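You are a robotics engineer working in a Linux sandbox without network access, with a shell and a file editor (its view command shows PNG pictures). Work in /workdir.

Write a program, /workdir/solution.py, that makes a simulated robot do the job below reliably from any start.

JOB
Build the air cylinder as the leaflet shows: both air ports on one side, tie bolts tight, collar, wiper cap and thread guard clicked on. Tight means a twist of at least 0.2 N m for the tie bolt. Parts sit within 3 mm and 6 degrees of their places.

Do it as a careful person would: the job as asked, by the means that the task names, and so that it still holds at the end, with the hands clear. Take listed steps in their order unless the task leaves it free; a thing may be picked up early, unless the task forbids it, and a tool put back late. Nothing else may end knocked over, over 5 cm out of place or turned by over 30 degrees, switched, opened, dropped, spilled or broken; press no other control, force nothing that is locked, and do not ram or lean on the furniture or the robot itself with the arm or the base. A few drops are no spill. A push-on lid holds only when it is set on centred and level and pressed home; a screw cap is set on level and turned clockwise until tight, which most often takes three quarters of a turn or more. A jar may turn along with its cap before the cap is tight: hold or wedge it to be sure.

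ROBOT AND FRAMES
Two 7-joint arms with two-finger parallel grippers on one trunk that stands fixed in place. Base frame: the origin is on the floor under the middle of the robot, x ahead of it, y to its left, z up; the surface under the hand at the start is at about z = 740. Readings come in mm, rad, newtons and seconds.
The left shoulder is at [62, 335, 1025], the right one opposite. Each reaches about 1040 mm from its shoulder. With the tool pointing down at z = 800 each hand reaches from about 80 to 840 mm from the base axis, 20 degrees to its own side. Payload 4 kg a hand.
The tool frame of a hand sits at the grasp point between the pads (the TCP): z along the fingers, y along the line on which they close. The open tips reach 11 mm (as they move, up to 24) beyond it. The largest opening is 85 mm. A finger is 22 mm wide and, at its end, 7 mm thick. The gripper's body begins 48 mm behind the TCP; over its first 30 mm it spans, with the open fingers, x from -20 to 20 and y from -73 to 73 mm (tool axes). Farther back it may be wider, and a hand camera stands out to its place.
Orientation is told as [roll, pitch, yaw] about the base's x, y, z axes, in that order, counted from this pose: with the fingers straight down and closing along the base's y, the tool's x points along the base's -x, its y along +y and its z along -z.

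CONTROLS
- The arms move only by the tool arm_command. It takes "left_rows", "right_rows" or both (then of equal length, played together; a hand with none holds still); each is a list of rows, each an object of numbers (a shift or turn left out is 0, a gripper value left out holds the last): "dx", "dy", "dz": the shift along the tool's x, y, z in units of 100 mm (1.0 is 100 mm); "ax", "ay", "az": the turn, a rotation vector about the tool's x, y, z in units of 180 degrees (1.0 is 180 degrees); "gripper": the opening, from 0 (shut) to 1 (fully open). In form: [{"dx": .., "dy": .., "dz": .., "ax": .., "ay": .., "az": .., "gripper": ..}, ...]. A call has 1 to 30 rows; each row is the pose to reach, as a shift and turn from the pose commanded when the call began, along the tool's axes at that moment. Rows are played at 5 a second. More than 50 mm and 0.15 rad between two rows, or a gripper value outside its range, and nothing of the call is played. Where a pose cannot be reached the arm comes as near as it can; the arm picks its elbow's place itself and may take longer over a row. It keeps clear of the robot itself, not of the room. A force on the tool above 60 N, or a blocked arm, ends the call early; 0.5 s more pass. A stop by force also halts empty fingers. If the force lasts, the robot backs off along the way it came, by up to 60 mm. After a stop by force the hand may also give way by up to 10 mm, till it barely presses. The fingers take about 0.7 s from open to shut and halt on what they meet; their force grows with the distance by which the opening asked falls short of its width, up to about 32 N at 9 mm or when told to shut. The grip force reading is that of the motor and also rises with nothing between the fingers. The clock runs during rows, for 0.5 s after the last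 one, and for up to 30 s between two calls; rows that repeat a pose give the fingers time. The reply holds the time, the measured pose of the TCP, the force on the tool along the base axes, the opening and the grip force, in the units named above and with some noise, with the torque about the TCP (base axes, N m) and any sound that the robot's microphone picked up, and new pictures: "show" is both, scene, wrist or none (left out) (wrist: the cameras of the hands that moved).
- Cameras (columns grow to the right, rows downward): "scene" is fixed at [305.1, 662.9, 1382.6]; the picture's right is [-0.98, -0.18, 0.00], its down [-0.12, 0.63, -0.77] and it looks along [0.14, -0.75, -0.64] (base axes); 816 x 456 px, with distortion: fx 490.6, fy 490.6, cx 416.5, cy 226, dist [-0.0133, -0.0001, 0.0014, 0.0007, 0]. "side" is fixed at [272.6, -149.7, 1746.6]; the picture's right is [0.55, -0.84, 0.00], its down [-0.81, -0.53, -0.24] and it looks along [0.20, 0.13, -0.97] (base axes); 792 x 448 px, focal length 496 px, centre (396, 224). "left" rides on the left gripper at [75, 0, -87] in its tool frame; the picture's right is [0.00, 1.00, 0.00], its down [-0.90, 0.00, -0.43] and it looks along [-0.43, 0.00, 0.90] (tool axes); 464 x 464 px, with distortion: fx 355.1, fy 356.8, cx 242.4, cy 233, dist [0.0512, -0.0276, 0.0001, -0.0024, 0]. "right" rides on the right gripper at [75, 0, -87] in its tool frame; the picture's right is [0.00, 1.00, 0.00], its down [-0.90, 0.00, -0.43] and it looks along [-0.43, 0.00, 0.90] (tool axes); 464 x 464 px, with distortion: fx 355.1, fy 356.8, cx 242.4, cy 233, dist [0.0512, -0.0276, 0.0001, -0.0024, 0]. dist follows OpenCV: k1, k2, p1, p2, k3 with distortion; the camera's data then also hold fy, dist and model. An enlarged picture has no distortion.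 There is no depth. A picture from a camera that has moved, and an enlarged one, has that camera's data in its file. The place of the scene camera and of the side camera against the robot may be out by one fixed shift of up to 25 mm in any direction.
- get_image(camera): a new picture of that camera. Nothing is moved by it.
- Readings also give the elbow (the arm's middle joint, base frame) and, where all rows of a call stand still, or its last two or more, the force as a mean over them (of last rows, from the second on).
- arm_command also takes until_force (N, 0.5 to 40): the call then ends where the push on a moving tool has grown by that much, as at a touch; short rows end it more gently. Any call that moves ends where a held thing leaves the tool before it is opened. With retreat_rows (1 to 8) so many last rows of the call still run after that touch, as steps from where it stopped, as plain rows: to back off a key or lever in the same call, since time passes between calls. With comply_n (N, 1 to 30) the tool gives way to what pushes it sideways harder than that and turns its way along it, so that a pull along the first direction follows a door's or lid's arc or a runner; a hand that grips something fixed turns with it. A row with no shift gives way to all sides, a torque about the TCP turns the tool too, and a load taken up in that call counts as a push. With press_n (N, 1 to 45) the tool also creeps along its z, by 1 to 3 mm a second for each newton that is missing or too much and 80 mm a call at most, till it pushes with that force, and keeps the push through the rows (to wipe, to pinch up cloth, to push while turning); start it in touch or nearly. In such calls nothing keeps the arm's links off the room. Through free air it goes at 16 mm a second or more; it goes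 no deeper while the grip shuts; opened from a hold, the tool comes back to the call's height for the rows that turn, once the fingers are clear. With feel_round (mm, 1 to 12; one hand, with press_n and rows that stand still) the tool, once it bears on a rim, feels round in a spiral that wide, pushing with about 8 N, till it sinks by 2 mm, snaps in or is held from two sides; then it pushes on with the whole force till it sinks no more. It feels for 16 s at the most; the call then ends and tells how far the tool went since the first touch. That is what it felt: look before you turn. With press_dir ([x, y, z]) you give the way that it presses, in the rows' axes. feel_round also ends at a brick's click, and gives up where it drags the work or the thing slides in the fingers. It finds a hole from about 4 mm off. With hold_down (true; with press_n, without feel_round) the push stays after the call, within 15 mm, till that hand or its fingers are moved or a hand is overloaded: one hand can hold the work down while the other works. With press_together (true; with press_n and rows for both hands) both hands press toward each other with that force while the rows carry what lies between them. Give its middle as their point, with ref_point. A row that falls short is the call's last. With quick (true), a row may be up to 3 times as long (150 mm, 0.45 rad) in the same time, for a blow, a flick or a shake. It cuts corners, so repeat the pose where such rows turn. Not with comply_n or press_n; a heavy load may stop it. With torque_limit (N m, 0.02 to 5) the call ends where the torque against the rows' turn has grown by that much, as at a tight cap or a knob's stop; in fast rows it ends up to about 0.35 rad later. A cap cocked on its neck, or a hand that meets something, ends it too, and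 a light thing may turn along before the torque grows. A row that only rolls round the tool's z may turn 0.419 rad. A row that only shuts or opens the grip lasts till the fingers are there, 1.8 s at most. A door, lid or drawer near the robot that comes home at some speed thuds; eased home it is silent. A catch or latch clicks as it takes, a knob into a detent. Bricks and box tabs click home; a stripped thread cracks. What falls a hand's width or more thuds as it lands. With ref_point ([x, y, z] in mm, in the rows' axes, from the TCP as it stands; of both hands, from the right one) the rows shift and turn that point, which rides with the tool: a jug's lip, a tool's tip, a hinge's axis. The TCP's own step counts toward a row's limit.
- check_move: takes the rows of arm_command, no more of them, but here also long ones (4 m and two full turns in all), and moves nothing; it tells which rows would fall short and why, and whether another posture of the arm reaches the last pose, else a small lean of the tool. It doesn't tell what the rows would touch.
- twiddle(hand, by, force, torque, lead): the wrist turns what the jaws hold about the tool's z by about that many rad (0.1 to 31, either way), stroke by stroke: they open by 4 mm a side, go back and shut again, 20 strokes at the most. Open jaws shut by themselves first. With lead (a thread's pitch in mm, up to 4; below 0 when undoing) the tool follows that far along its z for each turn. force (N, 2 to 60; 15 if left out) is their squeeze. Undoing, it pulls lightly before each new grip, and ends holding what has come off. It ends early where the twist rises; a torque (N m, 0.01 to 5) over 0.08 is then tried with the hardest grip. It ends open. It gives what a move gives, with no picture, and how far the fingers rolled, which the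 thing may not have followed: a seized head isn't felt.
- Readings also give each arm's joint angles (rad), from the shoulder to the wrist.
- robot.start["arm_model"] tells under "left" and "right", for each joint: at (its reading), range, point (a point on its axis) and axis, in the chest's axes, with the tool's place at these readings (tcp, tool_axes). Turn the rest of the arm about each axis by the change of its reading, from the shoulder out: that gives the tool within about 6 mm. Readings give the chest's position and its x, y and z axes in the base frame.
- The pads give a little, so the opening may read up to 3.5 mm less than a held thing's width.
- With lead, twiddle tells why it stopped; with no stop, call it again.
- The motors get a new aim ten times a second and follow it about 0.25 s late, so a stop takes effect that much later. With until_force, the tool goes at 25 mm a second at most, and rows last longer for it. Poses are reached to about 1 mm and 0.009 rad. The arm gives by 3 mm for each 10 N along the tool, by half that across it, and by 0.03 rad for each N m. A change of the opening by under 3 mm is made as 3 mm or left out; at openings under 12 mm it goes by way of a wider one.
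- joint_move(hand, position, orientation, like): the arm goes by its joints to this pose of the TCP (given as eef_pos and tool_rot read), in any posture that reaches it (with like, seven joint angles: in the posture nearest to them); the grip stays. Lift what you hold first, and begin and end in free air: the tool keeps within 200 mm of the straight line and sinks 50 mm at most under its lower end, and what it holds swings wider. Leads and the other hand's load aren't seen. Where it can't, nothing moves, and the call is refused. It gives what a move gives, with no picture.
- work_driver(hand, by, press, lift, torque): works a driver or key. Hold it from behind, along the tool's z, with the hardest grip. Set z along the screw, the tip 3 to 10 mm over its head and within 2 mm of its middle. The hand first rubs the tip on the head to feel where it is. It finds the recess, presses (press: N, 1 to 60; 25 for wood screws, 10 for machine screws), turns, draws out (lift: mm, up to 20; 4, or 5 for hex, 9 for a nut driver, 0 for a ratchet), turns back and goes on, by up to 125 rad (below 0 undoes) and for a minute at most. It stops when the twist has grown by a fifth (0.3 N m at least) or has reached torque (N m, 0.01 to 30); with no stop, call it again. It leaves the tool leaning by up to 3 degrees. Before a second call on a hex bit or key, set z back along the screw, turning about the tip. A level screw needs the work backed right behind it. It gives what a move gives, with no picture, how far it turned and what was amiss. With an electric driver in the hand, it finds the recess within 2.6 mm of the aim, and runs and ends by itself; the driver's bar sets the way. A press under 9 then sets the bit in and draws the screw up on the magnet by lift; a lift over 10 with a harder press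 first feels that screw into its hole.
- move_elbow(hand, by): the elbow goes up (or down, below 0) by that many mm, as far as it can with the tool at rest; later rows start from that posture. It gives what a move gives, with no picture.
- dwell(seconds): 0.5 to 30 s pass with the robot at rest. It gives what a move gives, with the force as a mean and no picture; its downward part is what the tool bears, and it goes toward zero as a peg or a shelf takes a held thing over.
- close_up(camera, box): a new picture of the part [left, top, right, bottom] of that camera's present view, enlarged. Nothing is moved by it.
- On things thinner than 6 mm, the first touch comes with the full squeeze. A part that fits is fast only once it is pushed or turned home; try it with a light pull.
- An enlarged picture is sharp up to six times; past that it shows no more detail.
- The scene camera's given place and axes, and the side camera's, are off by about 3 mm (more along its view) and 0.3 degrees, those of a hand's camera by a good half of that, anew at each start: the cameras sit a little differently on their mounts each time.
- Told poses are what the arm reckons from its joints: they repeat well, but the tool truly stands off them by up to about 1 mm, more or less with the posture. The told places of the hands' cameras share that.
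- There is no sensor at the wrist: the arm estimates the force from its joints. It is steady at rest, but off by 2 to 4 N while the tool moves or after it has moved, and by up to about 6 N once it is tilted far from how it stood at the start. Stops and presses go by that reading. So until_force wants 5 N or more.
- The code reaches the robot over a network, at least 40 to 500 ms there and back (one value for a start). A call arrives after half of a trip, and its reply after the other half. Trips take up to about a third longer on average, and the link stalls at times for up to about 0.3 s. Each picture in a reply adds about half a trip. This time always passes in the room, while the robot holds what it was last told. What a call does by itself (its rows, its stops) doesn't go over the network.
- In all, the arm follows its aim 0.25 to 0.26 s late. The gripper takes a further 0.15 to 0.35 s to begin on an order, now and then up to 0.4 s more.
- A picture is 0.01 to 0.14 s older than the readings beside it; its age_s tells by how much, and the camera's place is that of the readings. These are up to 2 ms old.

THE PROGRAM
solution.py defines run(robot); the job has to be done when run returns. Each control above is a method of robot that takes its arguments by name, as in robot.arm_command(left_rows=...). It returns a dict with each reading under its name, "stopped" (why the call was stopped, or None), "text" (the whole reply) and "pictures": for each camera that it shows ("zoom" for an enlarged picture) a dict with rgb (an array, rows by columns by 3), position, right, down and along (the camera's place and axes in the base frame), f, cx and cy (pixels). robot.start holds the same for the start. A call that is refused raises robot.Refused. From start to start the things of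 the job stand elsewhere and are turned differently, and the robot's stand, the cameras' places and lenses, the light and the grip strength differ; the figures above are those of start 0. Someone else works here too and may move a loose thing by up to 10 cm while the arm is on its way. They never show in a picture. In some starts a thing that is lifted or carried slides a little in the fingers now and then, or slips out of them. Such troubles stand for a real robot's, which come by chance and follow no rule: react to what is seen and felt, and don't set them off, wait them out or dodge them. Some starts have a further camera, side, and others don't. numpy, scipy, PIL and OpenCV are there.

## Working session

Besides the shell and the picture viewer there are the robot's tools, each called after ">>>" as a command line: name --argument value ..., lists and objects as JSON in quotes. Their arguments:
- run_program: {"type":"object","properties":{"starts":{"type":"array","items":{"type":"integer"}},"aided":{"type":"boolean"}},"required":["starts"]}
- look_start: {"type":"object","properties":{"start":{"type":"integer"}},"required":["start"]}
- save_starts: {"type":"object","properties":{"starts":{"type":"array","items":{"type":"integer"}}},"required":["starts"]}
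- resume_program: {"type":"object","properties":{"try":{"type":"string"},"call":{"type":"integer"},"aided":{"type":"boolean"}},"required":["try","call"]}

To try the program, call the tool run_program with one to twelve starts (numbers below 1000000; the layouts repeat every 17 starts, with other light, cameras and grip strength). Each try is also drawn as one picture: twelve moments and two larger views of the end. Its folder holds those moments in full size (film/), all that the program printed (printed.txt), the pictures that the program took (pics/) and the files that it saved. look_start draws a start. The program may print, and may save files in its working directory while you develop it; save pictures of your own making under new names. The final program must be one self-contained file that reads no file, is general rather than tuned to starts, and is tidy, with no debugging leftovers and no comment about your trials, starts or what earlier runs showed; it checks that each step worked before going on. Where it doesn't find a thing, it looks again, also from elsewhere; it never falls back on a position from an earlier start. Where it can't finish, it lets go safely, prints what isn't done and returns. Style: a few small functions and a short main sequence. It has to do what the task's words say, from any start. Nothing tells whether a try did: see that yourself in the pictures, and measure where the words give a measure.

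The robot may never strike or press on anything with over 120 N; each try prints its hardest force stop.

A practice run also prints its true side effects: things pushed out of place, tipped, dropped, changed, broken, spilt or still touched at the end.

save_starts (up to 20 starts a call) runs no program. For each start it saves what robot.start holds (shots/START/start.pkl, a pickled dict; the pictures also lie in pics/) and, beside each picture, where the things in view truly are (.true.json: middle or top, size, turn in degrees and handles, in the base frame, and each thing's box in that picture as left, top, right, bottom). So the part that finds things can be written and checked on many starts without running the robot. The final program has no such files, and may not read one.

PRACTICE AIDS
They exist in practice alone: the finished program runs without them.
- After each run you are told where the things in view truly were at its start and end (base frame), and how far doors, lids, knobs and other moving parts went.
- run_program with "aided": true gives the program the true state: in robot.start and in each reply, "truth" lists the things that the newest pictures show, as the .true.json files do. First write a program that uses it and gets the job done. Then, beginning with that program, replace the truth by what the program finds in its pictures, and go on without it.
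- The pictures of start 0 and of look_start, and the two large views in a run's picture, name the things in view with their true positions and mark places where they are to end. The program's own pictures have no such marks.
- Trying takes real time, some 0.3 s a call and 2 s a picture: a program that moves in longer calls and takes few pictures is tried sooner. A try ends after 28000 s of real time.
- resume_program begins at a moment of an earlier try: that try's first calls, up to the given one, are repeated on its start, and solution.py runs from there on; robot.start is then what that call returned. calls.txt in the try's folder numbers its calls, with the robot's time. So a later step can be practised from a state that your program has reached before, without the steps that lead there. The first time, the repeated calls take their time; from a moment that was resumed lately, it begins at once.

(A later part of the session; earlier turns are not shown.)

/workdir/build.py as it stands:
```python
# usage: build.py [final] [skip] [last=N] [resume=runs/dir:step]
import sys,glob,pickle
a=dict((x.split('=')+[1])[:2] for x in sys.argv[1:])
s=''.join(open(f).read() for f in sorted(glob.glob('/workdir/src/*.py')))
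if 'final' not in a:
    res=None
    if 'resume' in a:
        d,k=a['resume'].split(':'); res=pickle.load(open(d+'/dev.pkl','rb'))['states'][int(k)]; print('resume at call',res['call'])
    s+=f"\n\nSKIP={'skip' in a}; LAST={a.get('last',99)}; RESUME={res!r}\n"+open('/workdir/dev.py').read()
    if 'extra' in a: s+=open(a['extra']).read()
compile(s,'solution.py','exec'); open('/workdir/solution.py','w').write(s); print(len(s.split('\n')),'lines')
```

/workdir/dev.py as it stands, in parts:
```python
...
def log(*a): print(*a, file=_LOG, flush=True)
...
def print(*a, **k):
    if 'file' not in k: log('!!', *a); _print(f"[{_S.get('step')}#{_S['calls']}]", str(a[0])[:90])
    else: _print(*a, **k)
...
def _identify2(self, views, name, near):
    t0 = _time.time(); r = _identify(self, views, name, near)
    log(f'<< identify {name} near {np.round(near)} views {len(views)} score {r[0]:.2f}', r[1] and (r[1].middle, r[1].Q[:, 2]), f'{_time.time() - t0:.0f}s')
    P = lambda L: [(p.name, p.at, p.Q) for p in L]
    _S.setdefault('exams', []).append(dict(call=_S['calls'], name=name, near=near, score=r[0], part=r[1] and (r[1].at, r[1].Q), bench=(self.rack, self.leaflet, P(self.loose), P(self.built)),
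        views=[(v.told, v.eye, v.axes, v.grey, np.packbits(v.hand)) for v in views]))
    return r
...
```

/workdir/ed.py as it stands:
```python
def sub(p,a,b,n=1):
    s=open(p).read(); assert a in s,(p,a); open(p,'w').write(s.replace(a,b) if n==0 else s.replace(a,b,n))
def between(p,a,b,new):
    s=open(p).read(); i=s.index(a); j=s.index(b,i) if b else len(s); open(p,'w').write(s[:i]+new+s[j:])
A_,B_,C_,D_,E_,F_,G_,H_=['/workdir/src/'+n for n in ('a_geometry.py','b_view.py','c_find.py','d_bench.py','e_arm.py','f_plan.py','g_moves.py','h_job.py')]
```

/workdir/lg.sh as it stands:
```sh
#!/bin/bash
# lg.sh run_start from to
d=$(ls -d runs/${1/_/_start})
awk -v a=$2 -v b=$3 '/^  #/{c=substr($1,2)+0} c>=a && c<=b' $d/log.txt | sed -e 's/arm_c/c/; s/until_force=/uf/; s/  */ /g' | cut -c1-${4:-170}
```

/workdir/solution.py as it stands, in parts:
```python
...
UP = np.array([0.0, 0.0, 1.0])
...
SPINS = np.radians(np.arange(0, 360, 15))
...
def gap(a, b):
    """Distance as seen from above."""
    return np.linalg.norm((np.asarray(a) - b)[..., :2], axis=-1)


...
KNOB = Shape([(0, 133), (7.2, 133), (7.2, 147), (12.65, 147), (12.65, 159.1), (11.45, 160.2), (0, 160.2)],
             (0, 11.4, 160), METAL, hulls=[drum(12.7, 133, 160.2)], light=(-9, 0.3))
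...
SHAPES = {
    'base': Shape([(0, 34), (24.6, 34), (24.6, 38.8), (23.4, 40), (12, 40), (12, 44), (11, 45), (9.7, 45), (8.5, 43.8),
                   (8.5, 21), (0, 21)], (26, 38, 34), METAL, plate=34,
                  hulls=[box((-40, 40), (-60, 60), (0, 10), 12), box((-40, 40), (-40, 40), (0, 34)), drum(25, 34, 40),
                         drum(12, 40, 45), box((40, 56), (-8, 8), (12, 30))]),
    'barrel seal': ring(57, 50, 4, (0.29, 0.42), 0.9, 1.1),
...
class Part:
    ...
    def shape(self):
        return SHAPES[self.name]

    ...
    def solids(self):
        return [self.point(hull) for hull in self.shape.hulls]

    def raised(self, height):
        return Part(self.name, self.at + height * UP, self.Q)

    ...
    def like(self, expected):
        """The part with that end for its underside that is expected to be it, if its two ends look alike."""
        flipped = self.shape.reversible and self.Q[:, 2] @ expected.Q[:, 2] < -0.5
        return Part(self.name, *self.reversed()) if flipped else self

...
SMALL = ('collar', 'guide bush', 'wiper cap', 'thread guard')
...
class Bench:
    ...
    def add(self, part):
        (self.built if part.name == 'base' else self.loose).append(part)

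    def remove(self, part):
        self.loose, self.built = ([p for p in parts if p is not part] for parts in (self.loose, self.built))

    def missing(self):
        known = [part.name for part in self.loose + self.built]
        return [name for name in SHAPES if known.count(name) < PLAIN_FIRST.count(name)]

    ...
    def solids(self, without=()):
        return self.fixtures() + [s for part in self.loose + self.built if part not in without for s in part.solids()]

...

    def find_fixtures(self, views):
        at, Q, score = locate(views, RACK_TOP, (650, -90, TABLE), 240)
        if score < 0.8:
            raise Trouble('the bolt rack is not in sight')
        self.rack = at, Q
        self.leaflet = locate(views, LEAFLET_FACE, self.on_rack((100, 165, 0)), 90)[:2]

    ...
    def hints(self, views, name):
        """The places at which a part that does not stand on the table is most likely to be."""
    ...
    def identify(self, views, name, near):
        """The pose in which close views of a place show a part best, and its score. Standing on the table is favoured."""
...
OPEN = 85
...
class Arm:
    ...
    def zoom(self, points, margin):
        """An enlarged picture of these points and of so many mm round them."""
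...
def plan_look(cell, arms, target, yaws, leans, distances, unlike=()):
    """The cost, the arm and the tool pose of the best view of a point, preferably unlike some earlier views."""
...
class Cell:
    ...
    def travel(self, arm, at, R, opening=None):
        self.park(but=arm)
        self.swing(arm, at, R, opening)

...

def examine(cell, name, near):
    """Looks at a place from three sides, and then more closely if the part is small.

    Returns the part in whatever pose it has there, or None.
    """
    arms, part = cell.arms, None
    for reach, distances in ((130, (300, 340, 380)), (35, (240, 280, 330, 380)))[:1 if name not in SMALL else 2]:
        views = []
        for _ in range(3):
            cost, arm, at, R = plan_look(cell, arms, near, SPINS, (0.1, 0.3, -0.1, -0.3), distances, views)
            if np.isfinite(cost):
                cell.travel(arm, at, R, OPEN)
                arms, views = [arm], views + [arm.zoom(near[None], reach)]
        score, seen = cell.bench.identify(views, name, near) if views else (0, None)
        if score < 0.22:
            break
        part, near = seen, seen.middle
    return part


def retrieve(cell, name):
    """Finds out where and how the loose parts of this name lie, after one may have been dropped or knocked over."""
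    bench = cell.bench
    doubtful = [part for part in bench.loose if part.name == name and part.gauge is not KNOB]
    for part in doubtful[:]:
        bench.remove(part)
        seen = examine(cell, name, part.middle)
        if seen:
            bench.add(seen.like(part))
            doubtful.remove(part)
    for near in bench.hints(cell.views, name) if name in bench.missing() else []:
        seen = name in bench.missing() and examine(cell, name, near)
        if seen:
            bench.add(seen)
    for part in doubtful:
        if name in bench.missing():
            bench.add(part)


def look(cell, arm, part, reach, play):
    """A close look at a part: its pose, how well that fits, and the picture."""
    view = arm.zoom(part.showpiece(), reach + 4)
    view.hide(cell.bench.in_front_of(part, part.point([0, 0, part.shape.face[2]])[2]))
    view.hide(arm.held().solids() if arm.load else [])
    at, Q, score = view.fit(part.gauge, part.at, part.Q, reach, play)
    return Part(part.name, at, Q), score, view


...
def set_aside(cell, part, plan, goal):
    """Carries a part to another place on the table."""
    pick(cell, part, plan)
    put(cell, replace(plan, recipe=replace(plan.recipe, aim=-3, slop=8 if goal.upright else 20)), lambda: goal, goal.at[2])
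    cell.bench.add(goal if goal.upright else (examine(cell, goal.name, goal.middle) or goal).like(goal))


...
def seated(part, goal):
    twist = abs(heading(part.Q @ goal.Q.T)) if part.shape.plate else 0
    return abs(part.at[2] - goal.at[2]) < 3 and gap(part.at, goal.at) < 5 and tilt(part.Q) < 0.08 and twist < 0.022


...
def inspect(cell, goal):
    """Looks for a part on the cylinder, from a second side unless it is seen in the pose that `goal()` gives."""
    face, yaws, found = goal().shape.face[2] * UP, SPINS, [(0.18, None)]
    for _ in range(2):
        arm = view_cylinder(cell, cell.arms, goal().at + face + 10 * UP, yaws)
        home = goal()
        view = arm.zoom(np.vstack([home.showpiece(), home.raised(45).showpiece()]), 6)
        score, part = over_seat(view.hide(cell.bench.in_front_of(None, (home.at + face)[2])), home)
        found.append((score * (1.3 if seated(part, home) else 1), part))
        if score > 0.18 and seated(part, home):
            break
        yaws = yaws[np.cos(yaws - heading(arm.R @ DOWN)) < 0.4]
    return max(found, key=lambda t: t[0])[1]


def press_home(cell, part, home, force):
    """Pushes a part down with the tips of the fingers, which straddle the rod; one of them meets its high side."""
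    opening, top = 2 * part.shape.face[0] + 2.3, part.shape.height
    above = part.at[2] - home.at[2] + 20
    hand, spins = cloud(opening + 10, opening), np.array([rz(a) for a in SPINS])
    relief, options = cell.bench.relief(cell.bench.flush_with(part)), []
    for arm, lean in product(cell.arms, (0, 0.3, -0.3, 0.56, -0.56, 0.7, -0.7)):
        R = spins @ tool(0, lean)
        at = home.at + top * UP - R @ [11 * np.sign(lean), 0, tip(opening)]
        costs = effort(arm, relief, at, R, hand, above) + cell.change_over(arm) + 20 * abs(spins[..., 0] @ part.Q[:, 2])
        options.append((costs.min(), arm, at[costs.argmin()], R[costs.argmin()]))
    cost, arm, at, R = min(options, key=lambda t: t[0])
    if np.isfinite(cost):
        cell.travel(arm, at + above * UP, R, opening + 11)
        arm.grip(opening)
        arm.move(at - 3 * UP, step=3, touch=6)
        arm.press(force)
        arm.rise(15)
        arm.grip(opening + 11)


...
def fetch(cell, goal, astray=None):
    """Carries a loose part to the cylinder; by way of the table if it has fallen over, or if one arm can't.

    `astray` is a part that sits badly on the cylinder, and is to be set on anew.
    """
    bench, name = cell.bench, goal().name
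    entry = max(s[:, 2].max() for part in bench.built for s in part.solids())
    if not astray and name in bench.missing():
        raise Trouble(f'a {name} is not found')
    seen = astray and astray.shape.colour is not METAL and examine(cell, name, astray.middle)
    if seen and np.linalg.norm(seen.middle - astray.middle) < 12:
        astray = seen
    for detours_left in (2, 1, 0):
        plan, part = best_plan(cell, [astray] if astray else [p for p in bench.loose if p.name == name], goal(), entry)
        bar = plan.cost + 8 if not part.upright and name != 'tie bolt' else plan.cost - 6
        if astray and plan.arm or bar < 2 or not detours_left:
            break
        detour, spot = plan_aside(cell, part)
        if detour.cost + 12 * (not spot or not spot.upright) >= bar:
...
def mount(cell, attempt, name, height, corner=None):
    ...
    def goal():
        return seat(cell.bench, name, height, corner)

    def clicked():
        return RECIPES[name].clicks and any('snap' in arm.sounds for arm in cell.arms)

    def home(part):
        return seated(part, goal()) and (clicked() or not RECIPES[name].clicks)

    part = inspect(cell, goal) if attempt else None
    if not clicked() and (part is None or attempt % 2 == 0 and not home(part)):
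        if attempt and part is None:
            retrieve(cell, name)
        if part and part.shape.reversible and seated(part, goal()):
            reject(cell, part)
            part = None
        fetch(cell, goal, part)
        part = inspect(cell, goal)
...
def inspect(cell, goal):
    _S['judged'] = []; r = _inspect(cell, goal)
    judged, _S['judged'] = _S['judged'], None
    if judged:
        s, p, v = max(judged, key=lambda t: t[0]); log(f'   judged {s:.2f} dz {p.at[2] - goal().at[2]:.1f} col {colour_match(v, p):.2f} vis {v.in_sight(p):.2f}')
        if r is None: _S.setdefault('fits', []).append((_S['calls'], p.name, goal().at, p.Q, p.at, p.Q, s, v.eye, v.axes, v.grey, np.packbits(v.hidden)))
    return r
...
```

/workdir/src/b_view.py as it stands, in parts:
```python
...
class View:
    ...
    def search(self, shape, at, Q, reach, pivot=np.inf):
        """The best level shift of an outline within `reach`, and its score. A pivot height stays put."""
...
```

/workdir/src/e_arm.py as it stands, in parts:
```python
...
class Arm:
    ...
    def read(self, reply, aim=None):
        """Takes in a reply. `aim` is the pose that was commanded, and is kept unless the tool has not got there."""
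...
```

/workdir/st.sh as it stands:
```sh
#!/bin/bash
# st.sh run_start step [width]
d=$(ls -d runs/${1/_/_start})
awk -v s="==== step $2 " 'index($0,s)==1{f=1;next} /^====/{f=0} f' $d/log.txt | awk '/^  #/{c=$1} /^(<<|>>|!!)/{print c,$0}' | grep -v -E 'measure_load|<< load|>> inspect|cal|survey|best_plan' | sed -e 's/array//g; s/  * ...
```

```bash
cd /workdir && for d in runs/052_start20{0,1,2,3,5,6,7} runs/049*; do grep -h "<< identify" $d/log.txt | sed -e 's/array//g; s/  */ /g' | awk -v d=${d#runs/} '{print d, $0}' ; done | grep -v "score 0.[01]" | sed -e 's/<< identify //; s/near \[[^]]*\] views//' | cut -c1-130 | awk '{print}' | head -120
```

```text
052_start200 magnet ring  3 score 0.73 (([444.41, 151.35, 744. ]), ([0., 0., 1.])) 5s
052_start200 piston seal  3 score 0.74 (([424.51, 98.36, 744.5 ]), ([0., 0., 1.])) 3s
052_start200 piston disc  3 score 0.87 (([ 760.08, -232.39, 744. ]), ([0., 0., 1.])) 2s
052_start200 tie bolt  3 score 0.35 (([ 600.67, -270.49, 771.98]), ([-0.64, -0.72, -0.26])) 3s
052_start200 tie bolt  3 score 0.43 (([ 433.39, -137.34, 748.1 ]), ([-0.01, -1. , 0.06])) 4s
052_start200 wiper cap  3 score 0.63 (([629.24, 41.04, 746.5 ]), ([0., 0., 1.])) 3s
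052_start200 wiper cap  3 score 0.58 (([629.04, 41.14, 746.5 ]), ([0., 0., 1.])) 4s
052_start201 piston rod  3 score 0.33 (([ 379.54, -312.55, 755.59]), ([ 0.23, -0.96, -0.14])) 5s
052_start201 tie bolt  3 score 0.27 (([ 516.14, -187.51, 750.6 ]), ([ 0.07, -1. , 0.03])) 3s
052_start201 tie bolt  3 score 0.44 (([ 519.92, -186.64, 748.29]), ([-0.09, -0.99, 0.07])) 2s
052_start201 tie bolt  3 score 0.43 (([398.58, -81.81, 748. ]), ([-1. , 0.01, 0.07])) 2s
052_start201 wiper cap  3 score 0.34 (([545.81, 20.29, 746.46]), ([-0. , -0.01, -1. ])) 3s
052_start201 wiper cap  3 score 0.31 (([545.82, 20.2 , 746.58]), ([-0., 0., -1.])) 4s
052_start201 wiper cap  3 score 0.37 (([454.4 , -89.2 , 755.85]), ([-0., 1., -0.])) 3s
052_start201 wiper cap  3 score 0.32 (([454.5 , -89.18, 755.99]), ([ 0., 1., -0.])) 5s
052_start201 wiper cap  3 score 0.79 (([356.95, -74.42, 746.5 ]), ([0., 0., 1.])) 5s
052_start201 wiper cap  3 score 0.60 (([356.4 , -74.62, 746.5 ]), ([0., 0., 1.])) 3s
052_start202 bumper ring  3 score 0.41 (([434.57, 92.61, 744. ]), ([0., 0., 1.])) 3s
052_start202 collar  3 score 0.76 (([ 521.53, -108.53, 745.5 ]), ([0., 0., 1.])) 3s
052_start202 collar  3 score 0.39 (([ 521.33, -108.78, 745.5 ]), ([0., 0., 1.])) 3s
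052_start202 tie bolt  3 score 0.33 (([ 540.4 , -100.8 , 747.98]), ([-0.66, -0.75, 0.06])) 2s
052_start202 guide bush  3 score 0.34 (([684.3 , 161.9 , 750.33]), ([-1. , 0. , 0.01])) 2s
052_start202 guide bush  3 score 0.28 (([684.42, 161.94, 751.62]), ([-1., -0., 0.])) 5s
052_start202 wiper cap  3 score 0.27 (([ 485.44, -102.94, 746.26]), ([ 0. , -0.01, -1. ])) 3s
052_start202 wiper cap  3 score 0.20 (([ 485.45, -103.08, 746.83]), ([-0., -0., -1.])) 4s
052_start202 wiper cap  3 score 0.30 (([ 485.26, -101.71, 755.99]), ([0.01, 1. , 0.01])) 3s
052_start202 wiper cap  3 score 0.21 (([ 485.21, -101.83, 755.82]), ([0., 1., 0.])) 4s
052_start202 wiper cap  3 score 0.65 (([ 499.09, -108.41, 746.5 ]), ([0., 0., 1.])) 3s
052_start202 wiper cap  3 score 0.40 (([ 499.19, -108.61, 746.5 ]), ([0., 0., 1.])) 3s
052_start202 thread guard  3 score 0.61 (([ 661.27, -358.24, 748.85]), ([0., 0., 1.])) 2s
052_start202 thread guard  3 score 0.50 (([ 661.97, -358.14, 748.85]), ([0., 0., 1.])) 3s
052_start203 piston rod  3 score 0.44 (([ 810.23, -404.42, 757.74]), ([ 0.99, 0.01, -0.12])) 5s
052_start203 piston rod  3 score 0.48 (([ 833.83, -427.65, 756.75]), ([ 0.98, 0.16, -0.13])) 5s
052_start203 piston rod  3 score 0.43 (([468.19, 261.07, 756.17]), ([ 0.02, 0.99, -0.13])) 5s
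052_start203 piston seal  3 score 0.77 (([ 445.86, -101.67, 744.5 ]), ([0., 0., 1.])) 4s
052_start203 piston seal  3 score 0.59 (([538.02, 120.13, 744.5 ]), ([0., 0., 1.])) 4s
052_start203 guide ring  3 score 0.89 (([ 545.53, -175.24, 745. ]), ([0., 0., 1.])) 3s
052_start203 guide ring  3 score 0.92 (([ 544.67, -173.48, 745. ]), ([0., 0., 1.])) 2s
052_start203 magnet ring  3 score 0.82 (([633.42, 113.73, 744. ]), ([0., 0., 1.])) 4s
052_start203 piston disc  3 score 0.26 (([701.37, 364.77, 760.36]), ([-0.03, 0.82, 0.57])) 2s
052_start203 piston disc  3 score 0.29 (([694.17, 367.19, 761.47]), ([0.01, 0.89, 0.46])) 2s
052_start203 piston disc  3 score 0.28 (([696.65, 367.03, 761.99]), ([-0. , 0.89, 0.46])) 2s
052_start203 piston disc  3 score 0.28 (([698.7 , 367.3 , 762.07]), ([-0. , 0.89, 0.46])) 2s
052_start203 piston disc  3 score 0.27 (([697.08, 367.22, 761.62]), ([0. , 0.89, 0.46])) 2s
052_start203 piston disc  3 score 0.28 (([696.76, 367.16, 762.17]), ([0. , 0.89, 0.46])) 2s
052_start203 piston disc  3 score 0.28 (([695.42, 367.32, 761.57]), ([-0. , 0.89, 0.45])) 3s
052_start205 piston seal  3 score 0.71 (([336.07, 6.48, 744.5 ]), ([0., 0., 1.])) 3s
052_start205 barrel  3 score 0.48 (([556.3, 29.8, 768.4]), ([ 0.99, -0.12, 0.01])) 3s
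052_start205 head  3 score 0.66 (([ 428.45, -219.24, 759. ]), ([0., 0., 1.])) 11s
052_start206 guide ring  3 score 0.75 (([507.53, 16.85, 751.48]), ([-0.11, -0.28, 0.95])) 2s
052_start206 magnet ring  3 score 0.75 (([633.92, 111.5 , 744. ]), ([0., 0., 1.])) 3s
052_start206 magnet ring  3 score 0.73 (([615.47, 98. , 744. ]), ([0., 0., 1.])) 3s
052_start206 barrel  3 score 0.81 (([632.68, 283.29, 788. ]), ([0., 0., 1.])) 3s
052_start206 stepped seal  3 score 0.88 (([459.97, 284.1 , 744.5 ]), ([0., 0., 1.])) 4s
052_start206 head  3 score 0.79 (([ 548.97, -147.53, 759. ]), ([0., 0., 1.])) 14s
052_start207 barrel seal  3 score 0.44 (([615.46, -43.05, 749.19]), ([-0.15, -0.18, 0.97])) 3s
052_start207 piston seal  3 score 0.71 (([446.9 , -46.03, 744.5 ]), ([0., 0., 1.])) 4s
052_start207 tie bolt  3 score 0.50 (([ 565.64, -125.33, 748.29]), ([-0.45, 0.89, 0.06])) 3s
052_start207 tie bolt  3 score 0.40 (([ 444.83, -191.33, 747.6 ]), ([-0.03, -1. , 0.07])) 3s
052_start207 thread guard  3 score 0.83 (([ 530.12, -195.8 , 748.85]), ([0., 0., 1.])) 2s
052_start207 thread guard  3 score 0.71 (([ 530.52, -195.7 , 748.85]), ([0., 0., 1.])) 5s
049_start107 piston disc  3 score 0.89 (([587.78, -54.31, 744. ]), ([0., 0., 1.])) 3s
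049_start107 guide bush  3 score 0.78 (([562.27, -99.55, 753. ]), ([0., 0., 1.])) 2s
049_start110 barrel  3 score 0.80 (([489.63, 9.48, 788. ]), ([0., 0., 1.])) 3s
049_start113 collar  3 score 0.39 (([492.66, -6.78, 754.49]), ([0.05, 1. , 0.01])) 3s
049_start113 collar  3 score 0.77 (([354.39, 24.19, 745.5 ]), ([0., 0., 1.])) 2s
049_start115 piston seal  3 score 0.73 (([415.52, 85.06, 744.5 ]), ([0., 0., 1.])) 4s
049_start116 wiper cap  3 score 0.32 (([519.48, 17.3 , 746.5 ]), ([-0.02, 0.01, -1. ])) 3s
049_start116 wiper cap  3 score 0.38 (([454.32, -90.46, 755.5 ]), ([-0.01, 1. , -0. ])) 3s
049_start116 wiper cap  3 score 0.82 (([353.89, -63.32, 746.5 ]), ([0., 0., 1.])) 3s
049_start116 thread guard  3 score 0.54 (([660.39, -81.66, 748.85]), ([0., 0., 1.])) 3s
049_start116 thread guard  3 score 0.46 (([478.76, 58.25, 905.42]), ([0.99, 0.07, 0.09])) 3s
049_start116 thread guard  3 score 0.47 (([478.09, 58.2 , 905.8 ]), ([-1. , -0.04, -0.05])) 3s
049_start116 thread guard  3 score 0.50 (([477.67, 58.23, 905.98]), ([-1. , -0.04, 0.01])) 3s
049_start116 thread guard  3 score 0.49 (([477.85, 58.28, 905.63]), ([-1. , -0.02, -0.03])) 3s
049_start116 thread guard  3 score 0.46 (([478. , 58.33, 905.98]), ([-1. , -0.04, -0.06])) 3s
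049_start116 thread guard  3 score 0.47 (([477.65, 58.18, 905.95]), ([-1. , -0.04, 0.02])) 3s
049_start117 magnet ring  3 score 0.72 (([708.42, 94.62, 744. ]), ([0., 0., 1.])) 3s
049_start118 piston rod  3 score 0.42 (([ 810.22, -404.95, 756.7 ]), ([ 0.99, 0.02, -0.14])) 5s
049_start118 bumper ring  3 score 0.87 (([707.05, 189.18, 744. ]), ([0., 0., 1.])) 2s
049_start118 piston rod  3 score 0.42 (([462.05, 259.6 , 755.39]), ([ 0.06, 0.99, -0.13])) 5s
```

```bash
cd /workdir && ./st.sh 052_200 13 170 | head -50; echo; ./st.sh 052_206 11 170 | head; grep -n "==== step 11" -A3 runs/052_start206/log.txt | cut -c1-200; grep "<< survey" runs/052_start206/log.txt | sed -e 's/  */ /g' | cut -c1-900 | sed -n '4,6p'
```

```text
 >> pick tie bolt [666.55 -279.45 745.5 ] right cost 1.0 lean 0.15 rise 0
#632 >> put goal [514.35 -16.61 770. ] entry 940
#634 !! DROP tie bolt k 0.15 [654.82 -238.02 959.85]
#638 !! Trouble: the tie bolt slipped out of the fingers
#668 << inspect (([11.04, -1.89, 23.73]), ([-1.3, -4. , -0.2]))
#668 !! Trouble: the tie bolt is not home
#698 << inspect (([12.41, -1.57, 23.81]), ([-1.1, -4.2, -0.2]))
#698 >> pick tie bolt [526.5 -17.73 793.81] right cost 0.5 lean 0.19 rise 0
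#701 !! Trouble: the tie bolt is not where it was
#731 << inspect (([10.95, -1.96, 23.76]), ([-1.4, -3.9, -0.3]))
#731 !! Trouble: the tie bolt is not home
#761 << inspect (([14.97, -0.63, 22.91]), ([-0.6, -4.9, -0.2]))
#761 >> pick tie bolt [529.07 -16.83 792.91] right cost 0.5 lean 0.18 rise 0
#764 !! Trouble: the tie bolt is not where it was
#794 << inspect (([10.82, 0.32, 23.81]), ([-0.5, -3.9, -0.2]))
#794 !! Trouble: the tie bolt is not home
#824 << inspect (([11.82, 0.66, 23.86]), ([-0.3, -4.2, -0.1]))
#824 >> pick tie bolt [526.11 -15.81 793.86] right cost 0.5 lean 0.2 rise 0
#827 !! Trouble: the tie bolt is not where it was
#857 << inspect None
#868 << identify tie bolt near [600. -270. 774.] views 3 score 0.35 (([600.67, -270.49, 771.98]), ([-0.64, -0.72, -0.26])) 3s
#868 >> pick tie bolt [666.55 -111.45 745.5 ] right cost 1.0 lean 0.15 rise 0
#877 >> put goal [514.31 -16.17 770. ] entry 940
#884 >> measure_tip 
#890 << tip [513.92 -13.47 951.75] None
#901 << inspect (([-0.07, 0.28, 1.06]), ([0.1, -0.2, 0. ]))

 << plan_aside stepped seal cost inf None 0s
 !! Trouble: no arm can bring the stepped seal to the cylinder
#680 << inspect None
#691 << identify stepped seal near [460. 285. 744.] views 3 score 0.88 (([459.97, 284.1 , 744.5 ]), ([0., 0., 1.])) 4s
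#691 >> pick stepped seal [459.97 284.1 740. ] left cost 4.8 lean 0.0 rise 0
#700 >> put goal [538.41 80.41 868. ] entry 940
#714 << inspect (([0.35, -0.78, 0.72]), ([-0.2, -0. , -0.1]))
901:==== step 11 mount ('stepped seal', 128) call 648 t 1780.2 real 734
902-<< best_plan cost inf 0s
903-<< plan_aside stepped seal cost inf None 0s
904-!! Trouble: no arm can bring the stepped seal to the cylinder
<< survey missing [] rack [665. -42. 740.] base [539. 81. 740.] 0.00; barrel seal [539. 81. 774.] 0.00; bumper ring [539. 81. 780.] 0.00; piston rod [539. 81. 764.] 0.00; piston seal [539. 81. 794.] 0.00; guide ring [539. 81. 803.] 0.00; tie bolt [ 666. -112. 746.] 0.00; tie bolt [ 666. -168. 746.] 0.00; tie bolt [ 666. -224. 746.] 0.00; tie bolt [ 666. -280. 746.] 0.00; stepped seal [460. 284. 740.] 0.00; piston seal [414. 154. 740.] 0.00; wiper cap [ 593. -205. 740.] 0.00; thread guard [ 739. -240. 740.] 0.00; collar [595. -74. 740.] 0.00; guide bush [ 725. -102. 740.] 0.00; head [ 509. -288. 740.] 0.00; piston disc [ 499. -146. 740.] 0.00; barrel [631. 281. 740.] 0.00; magnet ring [614. 100. 740.] 0.00
<< survey missing [] rack [665. -42. 740.] base [538. 80. 740.] 0.00; barrel seal [538. 80. 774.] 0.00; bumper ring [538. 80. 780.] 0.00; piston rod [538. 80. 764.] 0.00; piston seal [538. 80. 794.] 0.00; guide ring [538. 80. 803.] 0.00; magnet ring [538. 80. 813.] 0.00; piston seal [538. 80. 821.] 0.00; piston disc [538. 80. 830.] 0.00; collar [538. 80. 838.] 0.00; tie bolt [ 667. -112. 746.] 0.00; tie bolt [ 667. -168. 746.] 0.00; tie bolt [ 667. -224. 746.] 0.00; tie bolt [ 666. -280. 746.] 0.00; stepped seal [460. 285. 740.] 0.00; wiper cap [ 593. -205. 740.] 0.00; thread guard [ 739. -241. 740.] 0.00; guide bush [ 726. -102. 740.] 0.00; head [ 509. -288. 740.] 0.00; barrel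 [633. 283. 740.] 0.00
<< survey missing [] rack [665. -42. 740.] base [539. 80. 740.] 0.00; barrel seal [539. 80. 774.] 0.00; bumper ring [539. 80. 780.] 0.00; piston rod [539. 80. 764.] 0.00; piston seal [539. 80. 794.] 0.00; guide ring [539. 80. 803.] 0.00; magnet ring [539. 80. 813.] 0.00; piston seal [539. 80. 821.] 0.00; piston disc [539. 80. 830.] 0.00; collar [539. 80. 838.] 0.00; tie bolt [ 666. -112. 746.] 0.00; tie bolt [ 667. -168. 746.] 0.00; tie bolt [ 667. -224. 746.] 0.00; tie bolt [ 667. -280. 746.] 0.00; stepped seal [460. 284. 740.] 0.00; wiper cap [ 593. -205. 740.] 0.00; thread guard [ 740. -240. 740.] 0.00; guide bush [ 725. -102. 740.] 0.00; head [ 509. -288. 740.] 0.00; barrel [449. 276. 740.] 0.00
```

```bash
cd /workdir && ./lg.sh 052_200 660 860 | grep -E "judged|<< inspect|fit tie|Trouble" | head -40; echo; python3 - <<'EOF'
import glob,re,collections
import numpy as np
rows=[]
for d in sorted(glob.glob('runs/04[3-9]*')+glob.glob('runs/052*')):
    try: L=open(d+'/log.txt').read().split('\n')
    except: continue
    step=None
    for i,l in enumerate(L):
        if l.startswith('==== step'): step=re.search(r"\((.*?)\)",l).group(1).split(',')[0]
        if l.startswith('<< inspect') and i+1<len(L) and 'judged' in L[i+1]:
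            s,dz=map(float,re.search(r'judged ([\d.-]+) dz ([\d.-]+)',L[i+1]).groups())
            rows.append((step,s,dz,'None' in l,d[5:],l))
for name in sorted({r[0] for r in rows}):
    ok=[r[1] for r in rows if r[0]==name and not r[3] and abs(r[2])<3]
    off=[(r[1],r[2]) for r in rows if r[0]==name and not r[3] and abs(r[2])>=3]
    none=[r[1] for r in rows if r[0]==name and r[3]]
    print(name,'ok n',len(ok),np.percentile(ok,[0,10,50]).round(2),'off',off[:14],'none',sorted(none)[-3:])
EOF
```

```text
 fit tie bolt [511.42 -28.2 771.54] moved [ -4.3 -11.1 1.54] rot [ -3.8 1.8 -166.5] score 0.06 col 0.96 vis 1.00
 fit tie bolt [525.27 -18.14 793.73] moved [11.74 -2.69 -0.27] rot [ -1.3 -4. -166.6] score 0.19 col 0.99 vis 1.00
<< inspect (array([11.04, -1.89, 23.73]), array([-1.3, -4. , -0.2]))
 judged 0.15 dz 24.0 col 0.98 vis 1.00
!! Trouble: the tie bolt is not home
 fit tie bolt [521.23 -7.81 817.49] moved [5.69 7.66 0.99] rot [ 2.7 -2. -166.5] score 0.02 col 0.98 vis 0.83
 fit tie bolt [526.5 -17.73 793.81] moved [11.61 -2.37 -0.19] rot [ -1.1 -4.2 -166.7] score 0.19 col 0.99 vis 1.00
<< inspect (array([12.41, -1.57, 23.81]), array([-1.1, -4.2, -0.2]))
 judged 0.16 dz 24.0 col 0.99 vis 1.00
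 fit tie bolt [534.6 -23.27 793.82] moved [ 8.11 -5.54 0.01] rot [ -1.1 -4.2 -166.7] score 0.03 col 0.98 vis 1.00
!! Trouble: the tie bolt is not where it was
 fit tie bolt [514.07 -27.82 771.1 ] moved [ -1.01 -11.02 1.1 ] rot [ -4.1 0.5 -166.5] score 0.07 col 0.97 vis 1.00
 fit tie bolt [525.23 -18.26 793.76] moved [10.45 -2.76 -0.24] rot [ -1.4 -3.9 -166.8] score 0.18 col 0.98 vis 1.00
<< inspect (array([10.95, -1.96, 23.76]), array([-1.4, -3.9, -0.3]))
 judged 0.14 dz 24.0 col 0.98 vis 1.00
!! Trouble: the tie bolt is not home
 fit tie bolt [516.02 -13.88 796.19] moved [0.01 2.36 0.69] rot [ 1. 0.9 -167.8] score 0.14 col 0.86 vis 0.92
 fit tie bolt [529.07 -16.83 792.91] moved [14.47 -1.43 0.41] rot [ -0.6 -4.9 -166.6] score 0.20 col 0.99 vis 1.00
<< inspect (array([14.97, -0.63, 22.91]), array([-0.6, -4.9, -0.2]))
 judged 0.17 dz 22.5 col 0.99 vis 1.00
 fit tie bolt [536.99 -10.4 792.9 ] moved [ 7.92 6.43 -0.01] rot [ -0.6 -4.9 -166.6] score 0.03 col 0.92 vis 1.00
!! Trouble: the tie bolt is not where it was
 fit tie bolt [522.19 -9.15 817.4 ] moved [6.61 6.34 0.9 ] rot [ 2.1 -2.4 -166.5] score 0.03 col 0.98 vis 0.83
 fit tie bolt [525.1 -16. 793.81] moved [11.52 -0.48 -0.19] rot [ -0.5 -3.9 -166.7] score 0.18 col 0.99 vis 1.00
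<< inspect (array([10.82, 0.32, 23.81]), array([-0.5, -3.9, -0.2]))
 judged 0.15 dz 24.0 col 0.99 vis 1.00
!! Trouble: the tie bolt is not home
 fit tie bolt [511.07 -15.06 797.26] moved [-4.61 2.05 0.26] rot [ 0.8 2.5 -167.3] score 0.15 col 0.85 vis 0.92
 fit tie bolt [526.11 -15.81 793.86] moved [11.32 -0.14 -0.14] rot [ -0.3 -4.2 -166.6] score 0.19 col 0.99 vis 1.00
<< inspect (array([11.82, 0.66, 23.86]), array([-0.3, -4.2, -0.1]))
 judged 0.15 dz 24.0 col 0.99 vis 1.00
 fit tie bolt [534.32 -21.62 793.88] moved [ 8.22 -5.81 0.02] rot [ -0.3 -4.2 -166.6] score 0.04 col 0.98 vis 1.00
!! Trouble: the tie bolt is not where it was
 fit tie bolt [512.59 -33.15 771.47] moved [ -2.84 -16.22 1.47] rot [ -5.7 1.7 -167. ] score 0.07 col 0.96 vis 1.00
 fit tie bolt [527.4 -16.27 793.7 ] moved [12.3 -0.6 -0.3] rot [ -0.6 -4.5 -166.5] score 0.18 col 0.99 vis 1.00
<< inspect None
 judged 0.15 dz 24.0 col 0.99 vis 1.00
Traceback (most recent call last):
  File "<stdin>", line 9, in <module>
AttributeError: 'NoneType' object has no attribute 'group'
```

```bash
cd /workdir && cat > t30.py <<'EOF'
import glob,re,collections
import numpy as np
rows=[]
for d in sorted(glob.glob('runs/04[3-9]*')+glob.glob('runs/05[2-9]*')):
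    try: L=open(d+'/log.txt').read().split('\n')
    except: continue
    step=None
    for i,l in enumerate(L):
        if l.startswith('==== step'): step=(re.findall(r"\('(.*?)'",l)+[''])[0]
        if l.startswith('<< inspect') and i+1<len(L) and 'judged' in L[i+1]:
            s,dz=map(float,re.search(r'judged ([\d.-]+) dz ([\d.-]+)',L[i+1]).groups())
            rows.append((step,s,dz,'None' in l,d[5:],l))
for name in sorted({r[0] for r in rows}):
    ok=[r[1] for r in rows if r[0]==name and not r[3] and abs(r[2])<3]
    off=[(r[1],r[2]) for r in rows if r[0]==name and not r[3] and abs(r[2])>=3]
    none=[r[1] for r in rows if r[0]==name and r[3]]
    print(name,'ok n',len(ok),np.percentile(ok,[0,10,50]).round(2),'off',off[:12],'none',sorted(none)[-3:])
EOF
python3 t30.py; cat src/b_view.py
```

```text
 ok n 5 [0.26 0.26 0.6 ] off [(0.28, -3.0), (0.21, 7.3), (0.16, 4.3), (0.15, 4.3), (0.21, 7.3), (0.2, 7.3), (0.21, 7.3)] none [0.03]
barrel ok n 30 [0.59 0.69 0.71] off [] none [0.09, 0.09, 0.09]
barrel seal ok n 27 [0.33 0.38 0.54] off [] none [0.02, 0.02, 0.02]
bumper ring ok n 31 [0.25 0.38 0.58] off [(0.49, 3.0), (0.32, 3.0)] none [0.05, 0.06, 0.06]
collar ok n 39 [0.22 0.24 0.42] off [(0.39, 3.0), (0.44, 3.0), (0.46, 3.0), (0.45, 3.0), (0.43, 3.0), (0.45, 3.0), (0.19, 3.0), (0.23, 3.0), (0.42, 3.0), (0.43, 3.0), (0.26, 3.0), (0.42, 3.0)] none [0.01, 0.01]
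guide bush ok n 25 [0.23 0.25 0.29] off [] none [0.02, 0.02, 0.02]
guide ring ok n 30 [0.39 0.44 0.5 ] off [(0.5, -3.0)] none [0.03, 0.05, 0.05]
head ok n 26 [0.55 0.57 0.6 ] off [] none [0.04, 0.04]
magnet ring ok n 27 [0.4  0.44 0.49] off [] none [0.07, 0.08, 0.1]
piston disc ok n 26 [0.48 0.51 0.55] off [] none [0.09, 0.09, 0.1]
piston rod ok n 28 [0.31 0.39 0.44] off [(0.45, -3.0), (0.44, -3.0), (0.43, -3.0)] none [0.04, 0.06, 0.08]
piston seal ok n 54 [0.2  0.25 0.36] off [] none [0.01, 0.01, 0.05]
stepped seal ok n 26 [0.48 0.56 0.6 ] off [] none [0.02]
thread guard ok n 24 [0.51 0.58 0.68] off [] none [0.14, 0.15, 0.15]
tie bolt ok n 100 [0.5  0.6  0.64] off [(0.15, 24.0), (0.16, 24.0), (0.14, 24.0), (0.17, 22.5), (0.15, 24.0), (0.15, 24.0)] none [0.1, 0.13, 0.15]
wiper cap ok n 26 [0.27 0.28 0.42] off [] none [0.01, 0.01, 0.01]


# ---------------------------------------------------------------- pictures

def edge_field(image, blur):
    """Edge strength (0 to 1) with the direction of the edge's normal as a doubled complex angle."""
    soft = cv2.GaussianBlur(image, (0, 0), blur)
    g = cv2.Sobel(soft, -1, 1, 0) + 1j * cv2.Sobel(soft, -1, 0, 1)
    return (g * g).sum(2) / (np.linalg.norm(g, axis=2) + 20) ** 2


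class View:
    """A picture with its camera.

    `hidden` marks the pixels that nearer things cover; `layers` are the pictures whose edges count.
    """

    def __init__(self, picture, correction=np.zeros(6), grey=None):
        self.told = picture
        axes = np.array([picture['right'], picture['down'], picture['along']]).T
        self.eye = picture['position'] + axes @ correction[:3]
        self.axes = axes @ turn(correction[3:] / 100)
        self.focal = np.array([picture['f'], picture.get('fy', picture['f'])])
        self.centre = np.array([picture['cx'], picture['cy']])
        self.dist = np.array(picture.get('dist', np.zeros(5)), float)
        self.rgb = picture['rgb'].astype(np.float32)
        self.soft = cv2.GaussianBlur(self.rgb, (0, 0), 0.8)
        self.hidden, self.hand = np.zeros((2, *self.rgb.shape[:2]), np.uint8)
        self.grey = np.log(np.median(self.rgb[:len(self.rgb) * 2 // 3:4, ::4], (0, 1)) + 10) if grey is None else grey
        self.layers, self.fields, self.plans = [self.rgb], {}, {}

    def field(self, blur):
        if blur not in self.fields:
            self.fields[blur] = np.mean([edge_field(layer, blur) for layer in self.layers], 0)
        return self.fields[blur]

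    def depth(self, P):
        return (P - self.eye) @ self.axes[:, 2]

    def project(self, P):
        d = (P - self.eye) @ self.axes
        x, y = np.moveaxis(np.clip(d[..., :2] / np.maximum(d[..., 2:], 1), -1.5, 1.5), -1, 0)
        k1, k2, p1, p2 = self.dist[:4]
        r2 = x * x + y * y
        s = 1 + k1 * r2 + k2 * r2 * r2 + 2 * p1 * y + 2 * p2 * x
        return np.stack([x * s + p2 * r2, y * s + p1 * r2], -1) * self.focal + self.centre

    def ray(self, uv):
        xy = cv2.undistortPoints(((np.reshape(uv, (-1, 1, 2)) - self.centre) / self.focal), np.eye(3), self.dist)[:, 0]
        return unit(np.c_[xy, np.ones(len(xy))] @ self.axes.T)

    def hide(self, solids):
        for solid in solids:
            solid = solid[self.depth(solid) > 10]
            if len(solid) > 2:
                cv2.fillConvexPoly(self.hidden, cv2.convexHull(self.project(solid).astype(np.int32)), 1)
        return self

    def hide_hand(self, solids):
        """Hides the pads, and what is black where the rest of the hand may be."""
        light = np.log(self.soft + 10).max(2) - self.grey.max()
        self.hide(solids[4:]).hidden &= cv2.dilate((light < -0.55).astype(np.uint8), np.ones((9, 9)))
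        self.hand = self.hide(solids[:4]).hidden.copy()
        return self

    def hide_only(self, solids):
        self.hidden = self.hand.copy()
        return self.hide(solids)

    def sample(self, image, uv, blank=0):
        """The image's nearest pixels; `blank` outside the picture and where it is hidden."""
        u, v = np.moveaxis(np.rint(uv).astype(int), -1, 0)
        height, width = self.hidden.shape
        cu, cv = u.clip(2, width - 3), v.clip(2, height - 3)
        return np.where((cu == u) & (cv == v) & (self.hidden[cv, cu] == 0), image[cv, cu], blank)

    def shows(self, P):
        return self.sample(self.hidden, self.project(P), 1) == 0

    def tints(self, rgb):
        """Log red/green, log blue/green and log brightness, against the picture's median."""
        c = np.log(rgb + 10) - self.grey
        return np.stack([c[..., 0] - c[..., 1], c[..., 2] - c[..., 1], c.max(-1)], -1)

    def colours(self, P):
        """The tints at those of the points that are visible."""
        u, v = np.rint(self.project(P[self.shows(P)])).astype(int).T
        return self.tints(self.rgb[v, u]) if len(u) else np.zeros((1, 3))

    def plan(self, height, area, pixel):
        """The edge field of a level plane over `area` (x range, y range), as seen from straight above."""
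        if height not in self.plans:
            x, y = np.meshgrid(np.arange(*area[0], pixel), np.arange(*area[1], pixel))
            uv = self.project(np.dstack([x, y, np.full(x.shape, height)])).astype(np.float32)
            image = cv2.remap(self.rgb, uv[..., 0], uv[..., 1], cv2.INTER_LINEAR)
            self.plans = {height: (x, y, uv, edge_field(image, 0.8))}
        return self.plans[height]

    def outline(self, shape, at, Q):
        """The visible edge points of a shape, with their pixels and their normals in the picture."""
        P, T = shape.edges(np.linalg.solve(Q, self.eye - at))
        P, T = at + P @ Q.T, T @ Q.T
        P, T = P[self.shows(P)], T[self.shows(P)]
        uv = self.project(P)
        return P, uv, unit(self.project(P + 0.1 * T) - uv)[:, ::-1] * [-1, 1]

    def scores(self, outline, shifts, step, share=1):
        """How well an outline lies on edges after each of these shifts, which are `step` apart."""
        P, uv, normal = outline
        moves = np.stack([self.project(P + share * way) - uv for way in LEVEL])
        blur = round(max(0.7, 0.8 * step * self.focal[0] / self.depth(P).mean()), 1)
        return (self.sample(self.field(blur), uv + np.tensordot(shifts, moves, 1)) * (normal @ [1, -1j]) ** 2).real.mean(1)

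    def search(self, shape, at, Q, reach, pivot=np.inf):
        """The best level shift of an outline within `reach`, and its score. A pivot height stays put."""
        P, *_ = outline = self.outline(shape, at, Q)
        if len(P) < 20:
            return at, 0.0
        step = max(0.3, 0.7 * self.depth(P).mean() / self.focal[0], reach / 25)
        ticks = np.arange(-reach, reach + step / 2, step)
        shifts = np.array(list(product(ticks, ticks, [0])))
        scores = self.scores(outline, shifts, step, 1 - (P - at) @ Q[:, 2:] / pivot)
        return at + shifts[scores.argmax()], scores.max()

    def pull(self, uv, normal, spread):
        """How far along their normals the nearest edges lie from these pixels, and how clear they are."""
        d = np.arange(-np.ceil(3 * spread) - 1, np.ceil(3 * spread) + 1.1, 0.5)
        X = (uv[:, None] + normal[:, None] * d[:, None]).astype(np.float32)
        strips = cv2.remap(self.soft, X[..., 0], X[..., 1], cv2.INTER_LINEAR, borderMode=cv2.BORDER_REPLICATE)
        slope = np.linalg.norm(np.gradient(strips, d, axis=1), axis=2)
        bell = np.exp(-0.5 * (d / spread) ** 2)
        weight = slope * slope / (slope + 6) * bell + 1e-9
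        return weight @ d / weight.sum(1), weight.sum(1) / (weight.sum(1) + 2 * bell.sum())

    def fit(self, shape, at, Q, reach, play, deep=0, frame=LEVEL):
        """The pose near a guess, also up to `deep` along the line of sight, and its score."""
        sight, fits = unit(at + Q[:, 2] * shape.face[2] - self.eye), []
        for d in np.arange(-deep, deep + 1, 1.5):
            pose = self.search(shape, at + sight * d, Q, reach)[0], Q
            for spreads in ((6, 5, 4, 3, 3, 2), (2, 2, 1.5, 1.5, 1, 1, 1)):
                pose = refine([self], shape, *pose, play, spreads, frame)
            fits.append((*pose, self.search(shape, *pose, 0)[1]))
        return max(fits, key=lambda t: t[2] - 0.015 * gap(t[0], at))

    def in_sight(self, part):
        """The share of a part's edges that the picture can show."""
        return self.shows(part.point(part.gauge.edges((self.eye - part.at) @ part.Q)[0])).mean()


def refine(views, shape, at, Q, play, spreads, frame=LEVEL):
    """Settles an outline on the edges of the views. `play` is the expected error along the frame's axes and about them."""
    outlines = [(view, *view.outline(shape, at, Q)) for view in views]
    outlines = [(view, P, normal) for view, P, _, normal in outlines if len(P) >= 20]
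    if not outlines:
        return at, Q
    x, stiffness, middle = np.zeros(6), (np.array(play) + 1e-6) ** -2.0, outlines[0][1].mean(0)
    for spread in spreads:
        A, b = np.diag(stiffness), -x * stiffness
        for view, P, normal in outlines:
            arms = (P - middle) @ turn(frame @ x[3:]).T
            P = middle + frame @ x[:3] + arms
            uv = view.project(P)
            offset, weight = view.pull(uv, normal, spread)
            ways = [*frame.T, *(np.cross(axis, arms) for axis in frame.T)]
            J = np.array([((view.project(P + way / 1000) - uv) * normal).sum(1) * 1000 for way in ways])
            A, b = A + J * weight / 4 @ J.T, b + J * weight / 4 @ offset * 1.5
        x += np.linalg.solve(A, b)
    return middle + frame @ x[:3] + turn(frame @ x[3:]) @ (at - middle), turn(frame @ x[3:]) @ Q
```

```bash
cd /workdir && cat > e6.py <<'EOF'
from ed import *
between(G_, "def examine(cell, name, near):", "def look(cell, arm, part, reach, play):", '''def examine(cell, name, near):
    """Looks at a place from three sides, and then more closely if the part is small.

    Returns how well the part is seen there, and the part in whatever pose it has, or None.
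    """
    arms, best, part = cell.arms, 0, None
    for reach, distances in ((130, (300, 340, 380)), (35, (240, 280, 330, 380)))[:1 if name not in SMALL else 2]:
        views = []
        for _ in range(3):
            cost, arm, at, R = plan_look(cell, arms, near, SPINS, (0.1, 0.3, -0.1, -0.3), distances, views)
            if np.isfinite(cost):
                cell.travel(arm, at, R, OPEN)
                arms, views = [arm], views + [arm.zoom(near[None], reach)]
        score, seen = cell.bench.identify(views, name, near) if views else (0, None)
        if score < 0.22:
            break
        best, part, near = max(best, score), seen, seen.middle
    return best, part


def retrieve(cell, name):
    """Finds out where and how the loose parts of this name lie, after one may have been dropped or knocked over.

    A faint sighting only counts if no better one turns up.
    """
    def note(score, part):
        if score > 0.33:
            bench.add(part)
        elif part:
            faint.append((score, part))

    bench, faint = cell.bench, []
    for part in [part for part in bench.loose if part.name == name and part.gauge is not KNOB]:
        bench.remove(part)
        score, seen = examine(cell, name, part.middle)
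        note(score, (seen or part).like(part))
    for near in bench.hints(cell.views, name) if name in bench.missing() else []:
        if name in bench.missing():
            note(*examine(cell, name, near))
    for _, part in sorted(faint, key=lambda t: -t[0]):
        if name in bench.missing() and all(gap(p.middle, part.middle) > 10 for p in bench.loose if p.name == name):
            bench.add(part)


''')
sub(G_, "(examine(cell, goal.name, goal.middle) or goal).like(goal))", "(examine(cell, goal.name, goal.middle)[1] or goal).like(goal))")
sub(H_, "and examine(cell, name, astray.middle)\n", "and examine(cell, name, astray.middle)[1]\n")
sub(H_, "face, yaws, found = goal().shape.face[2] * UP, SPINS, [(0.18, None)]", "face, yaws, found = goal().shape.face[2] * UP, SPINS, [(0.3 if goal().gauge is KNOB else 0.18, None)]")
sub(H_, "        if score > 0.18 and seated(part, home):", "        if score > found[0][0] and seated(part, home):")
sub(H_, '''def press_home(cell, part, home, force):''', '''def trace(cell, goal):
    """Looks for a part on the cylinder, and all the way up the rod if it is one that may jam there."""
    snug = 0 < goal().shape.profile[:, 0].min() < 9
    for lift in np.arange(0, cell.bench.summit() - goal().at[2], 50) if snug else [0]:
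        part = inspect(cell, lambda: goal().raised(lift))
        if part:
            return part
    return None


def press_home(cell, part, home, force):''')
sub(H_, "part = inspect(cell, goal) if attempt else None", "part = trace(cell, goal) if attempt else None")
sub(H_, '''    bench, name = cell.bench, goal().name
    entry = max(s[:, 2].max() for part in bench.built for s in part.solids())
''', '''    bench, name, entry = cell.bench, goal().name, cell.bench.summit()
''')
sub(D_, '''    def find_fixtures(self, views):''', '''    def summit(self):
        return max(s[:, 2].max() for part in self.built for s in part.solids())

    def find_fixtures(self, views):''')
EOF
python3 e6.py && python3 build.py final && python3 - <<'EOF'
import sys; sys.path.insert(0,'/workdir')
import solution as S
print({n:float(s.profile[:,0].min()) for n,s in S.SHAPES.items()})
EOF
sed -n 1,60p t4.py
```

```text
1856 lines
{'base': 0.0, 'barrel seal': 25.0, 'bumper ring': 12.5, 'piston rod': 0.0, 'piston seal': 12.5, 'guide ring': 12.5, 'magnet ring': 12.5, 'piston disc': 8.4, 'collar': 8.4, 'barrel': 25.0, 'stepped seal': 20.5, 'head': 8.5, 'tie bolt': 0.0, 'guide bush': 8.4, 'wiper cap': 8.4, 'thread guard': 0.0}
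# offline planner test
from ol import *
G=src(); globals().update(G)
import pickle,sys
class FR:
    class Refused(Exception): pass
    start=pickle.load(open('shots/0/start.pkl','rb'))
B=pickle.load(open('benches.pkl','rb'))
def mk(s):
    c=Cell(FR()); b=c.bench; b.rack,b.leaflet=B[s][:2]; b.loose=[Part(*t) for t in B[s][2]]; b.built=[Part(*t) for t in B[s][3]]
    for a in c.arms: a.at=a.rest*1.
    return c
def lean(plan,part): 
    R=tool_pose(plan.grasp,part)[1]; return np.arccos(-R[2,2])
def one(s):
    c=mk(s); b=c.bench; out=[]; t0=time.time()
    base=b.base
    out.append(f'L{s%17} base {base.at[:2].round()} rem {remoteness(c,base.at):.0f}')
    if remoteness(c,base.at)>80:
        p,g=plan_aside(c,base); out.append(f'MOVE {g.at[:2].round()} {p.cost:.1f}'); b.built[0]=g
    line=[]
    for name,h,*corner in [*STACK,*[('tie bolt',30,k) for k in CROSSWISE],*TOP]:
        goal=seat(b,name,h,*corner); entry=max(x[:,2].max() for p in b.built for x in p.solids())
        plan,part=min(((plan_carry(c,p,goal,entry,RECIPES[name]),p) for p in b.loose if p.name==name),key=lambda t:t[0].cost)
        line.append(f'{name.split()[-1][:3]}:'+(f'{plan.arm.hand[0]}{plan.cost:.1f}'+(f'/{lean(plan,part):.2f}' if lean(plan,part)>0.01 else '') if plan.arm else 'NONE'+str(part.at[:2].round())))
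        if plan.cost>8:
            d,g=plan_aside(c,part)
            if d.cost<plan.cost-6: b.loose.remove(part); b.loose.append(g); line[-1]+=f'[aside {d.cost:.1f}/{lean(d,part):.2f} {g.at[:2].round()}'; part=g; plan=plan_carry(c,g,goal,entry,RECIPES[name]); line[-1]+=f' then {plan.cost:.1f}]'
        b.loose.remove(part)
        k=plan_look(c,c.arms,goal.point([0,0,goal.shape.face[2]]),SPINS,(0.3,.15,.45,0),(200,240,280,330))[0]
        if k>3: line[-1]+=f'(look {k:.1f})'
        b.built.append(goal)
    return ' '.join(out+[' '.join(line)+f' t{time.time()-t0:.0f}'])
if __name__=='__main__':
    from multiprocessing import Pool
    for r in Pool(os.cpu_count()).imap(one,sorted(B,key=lambda s:s%17)): print(r,flush=True)
```

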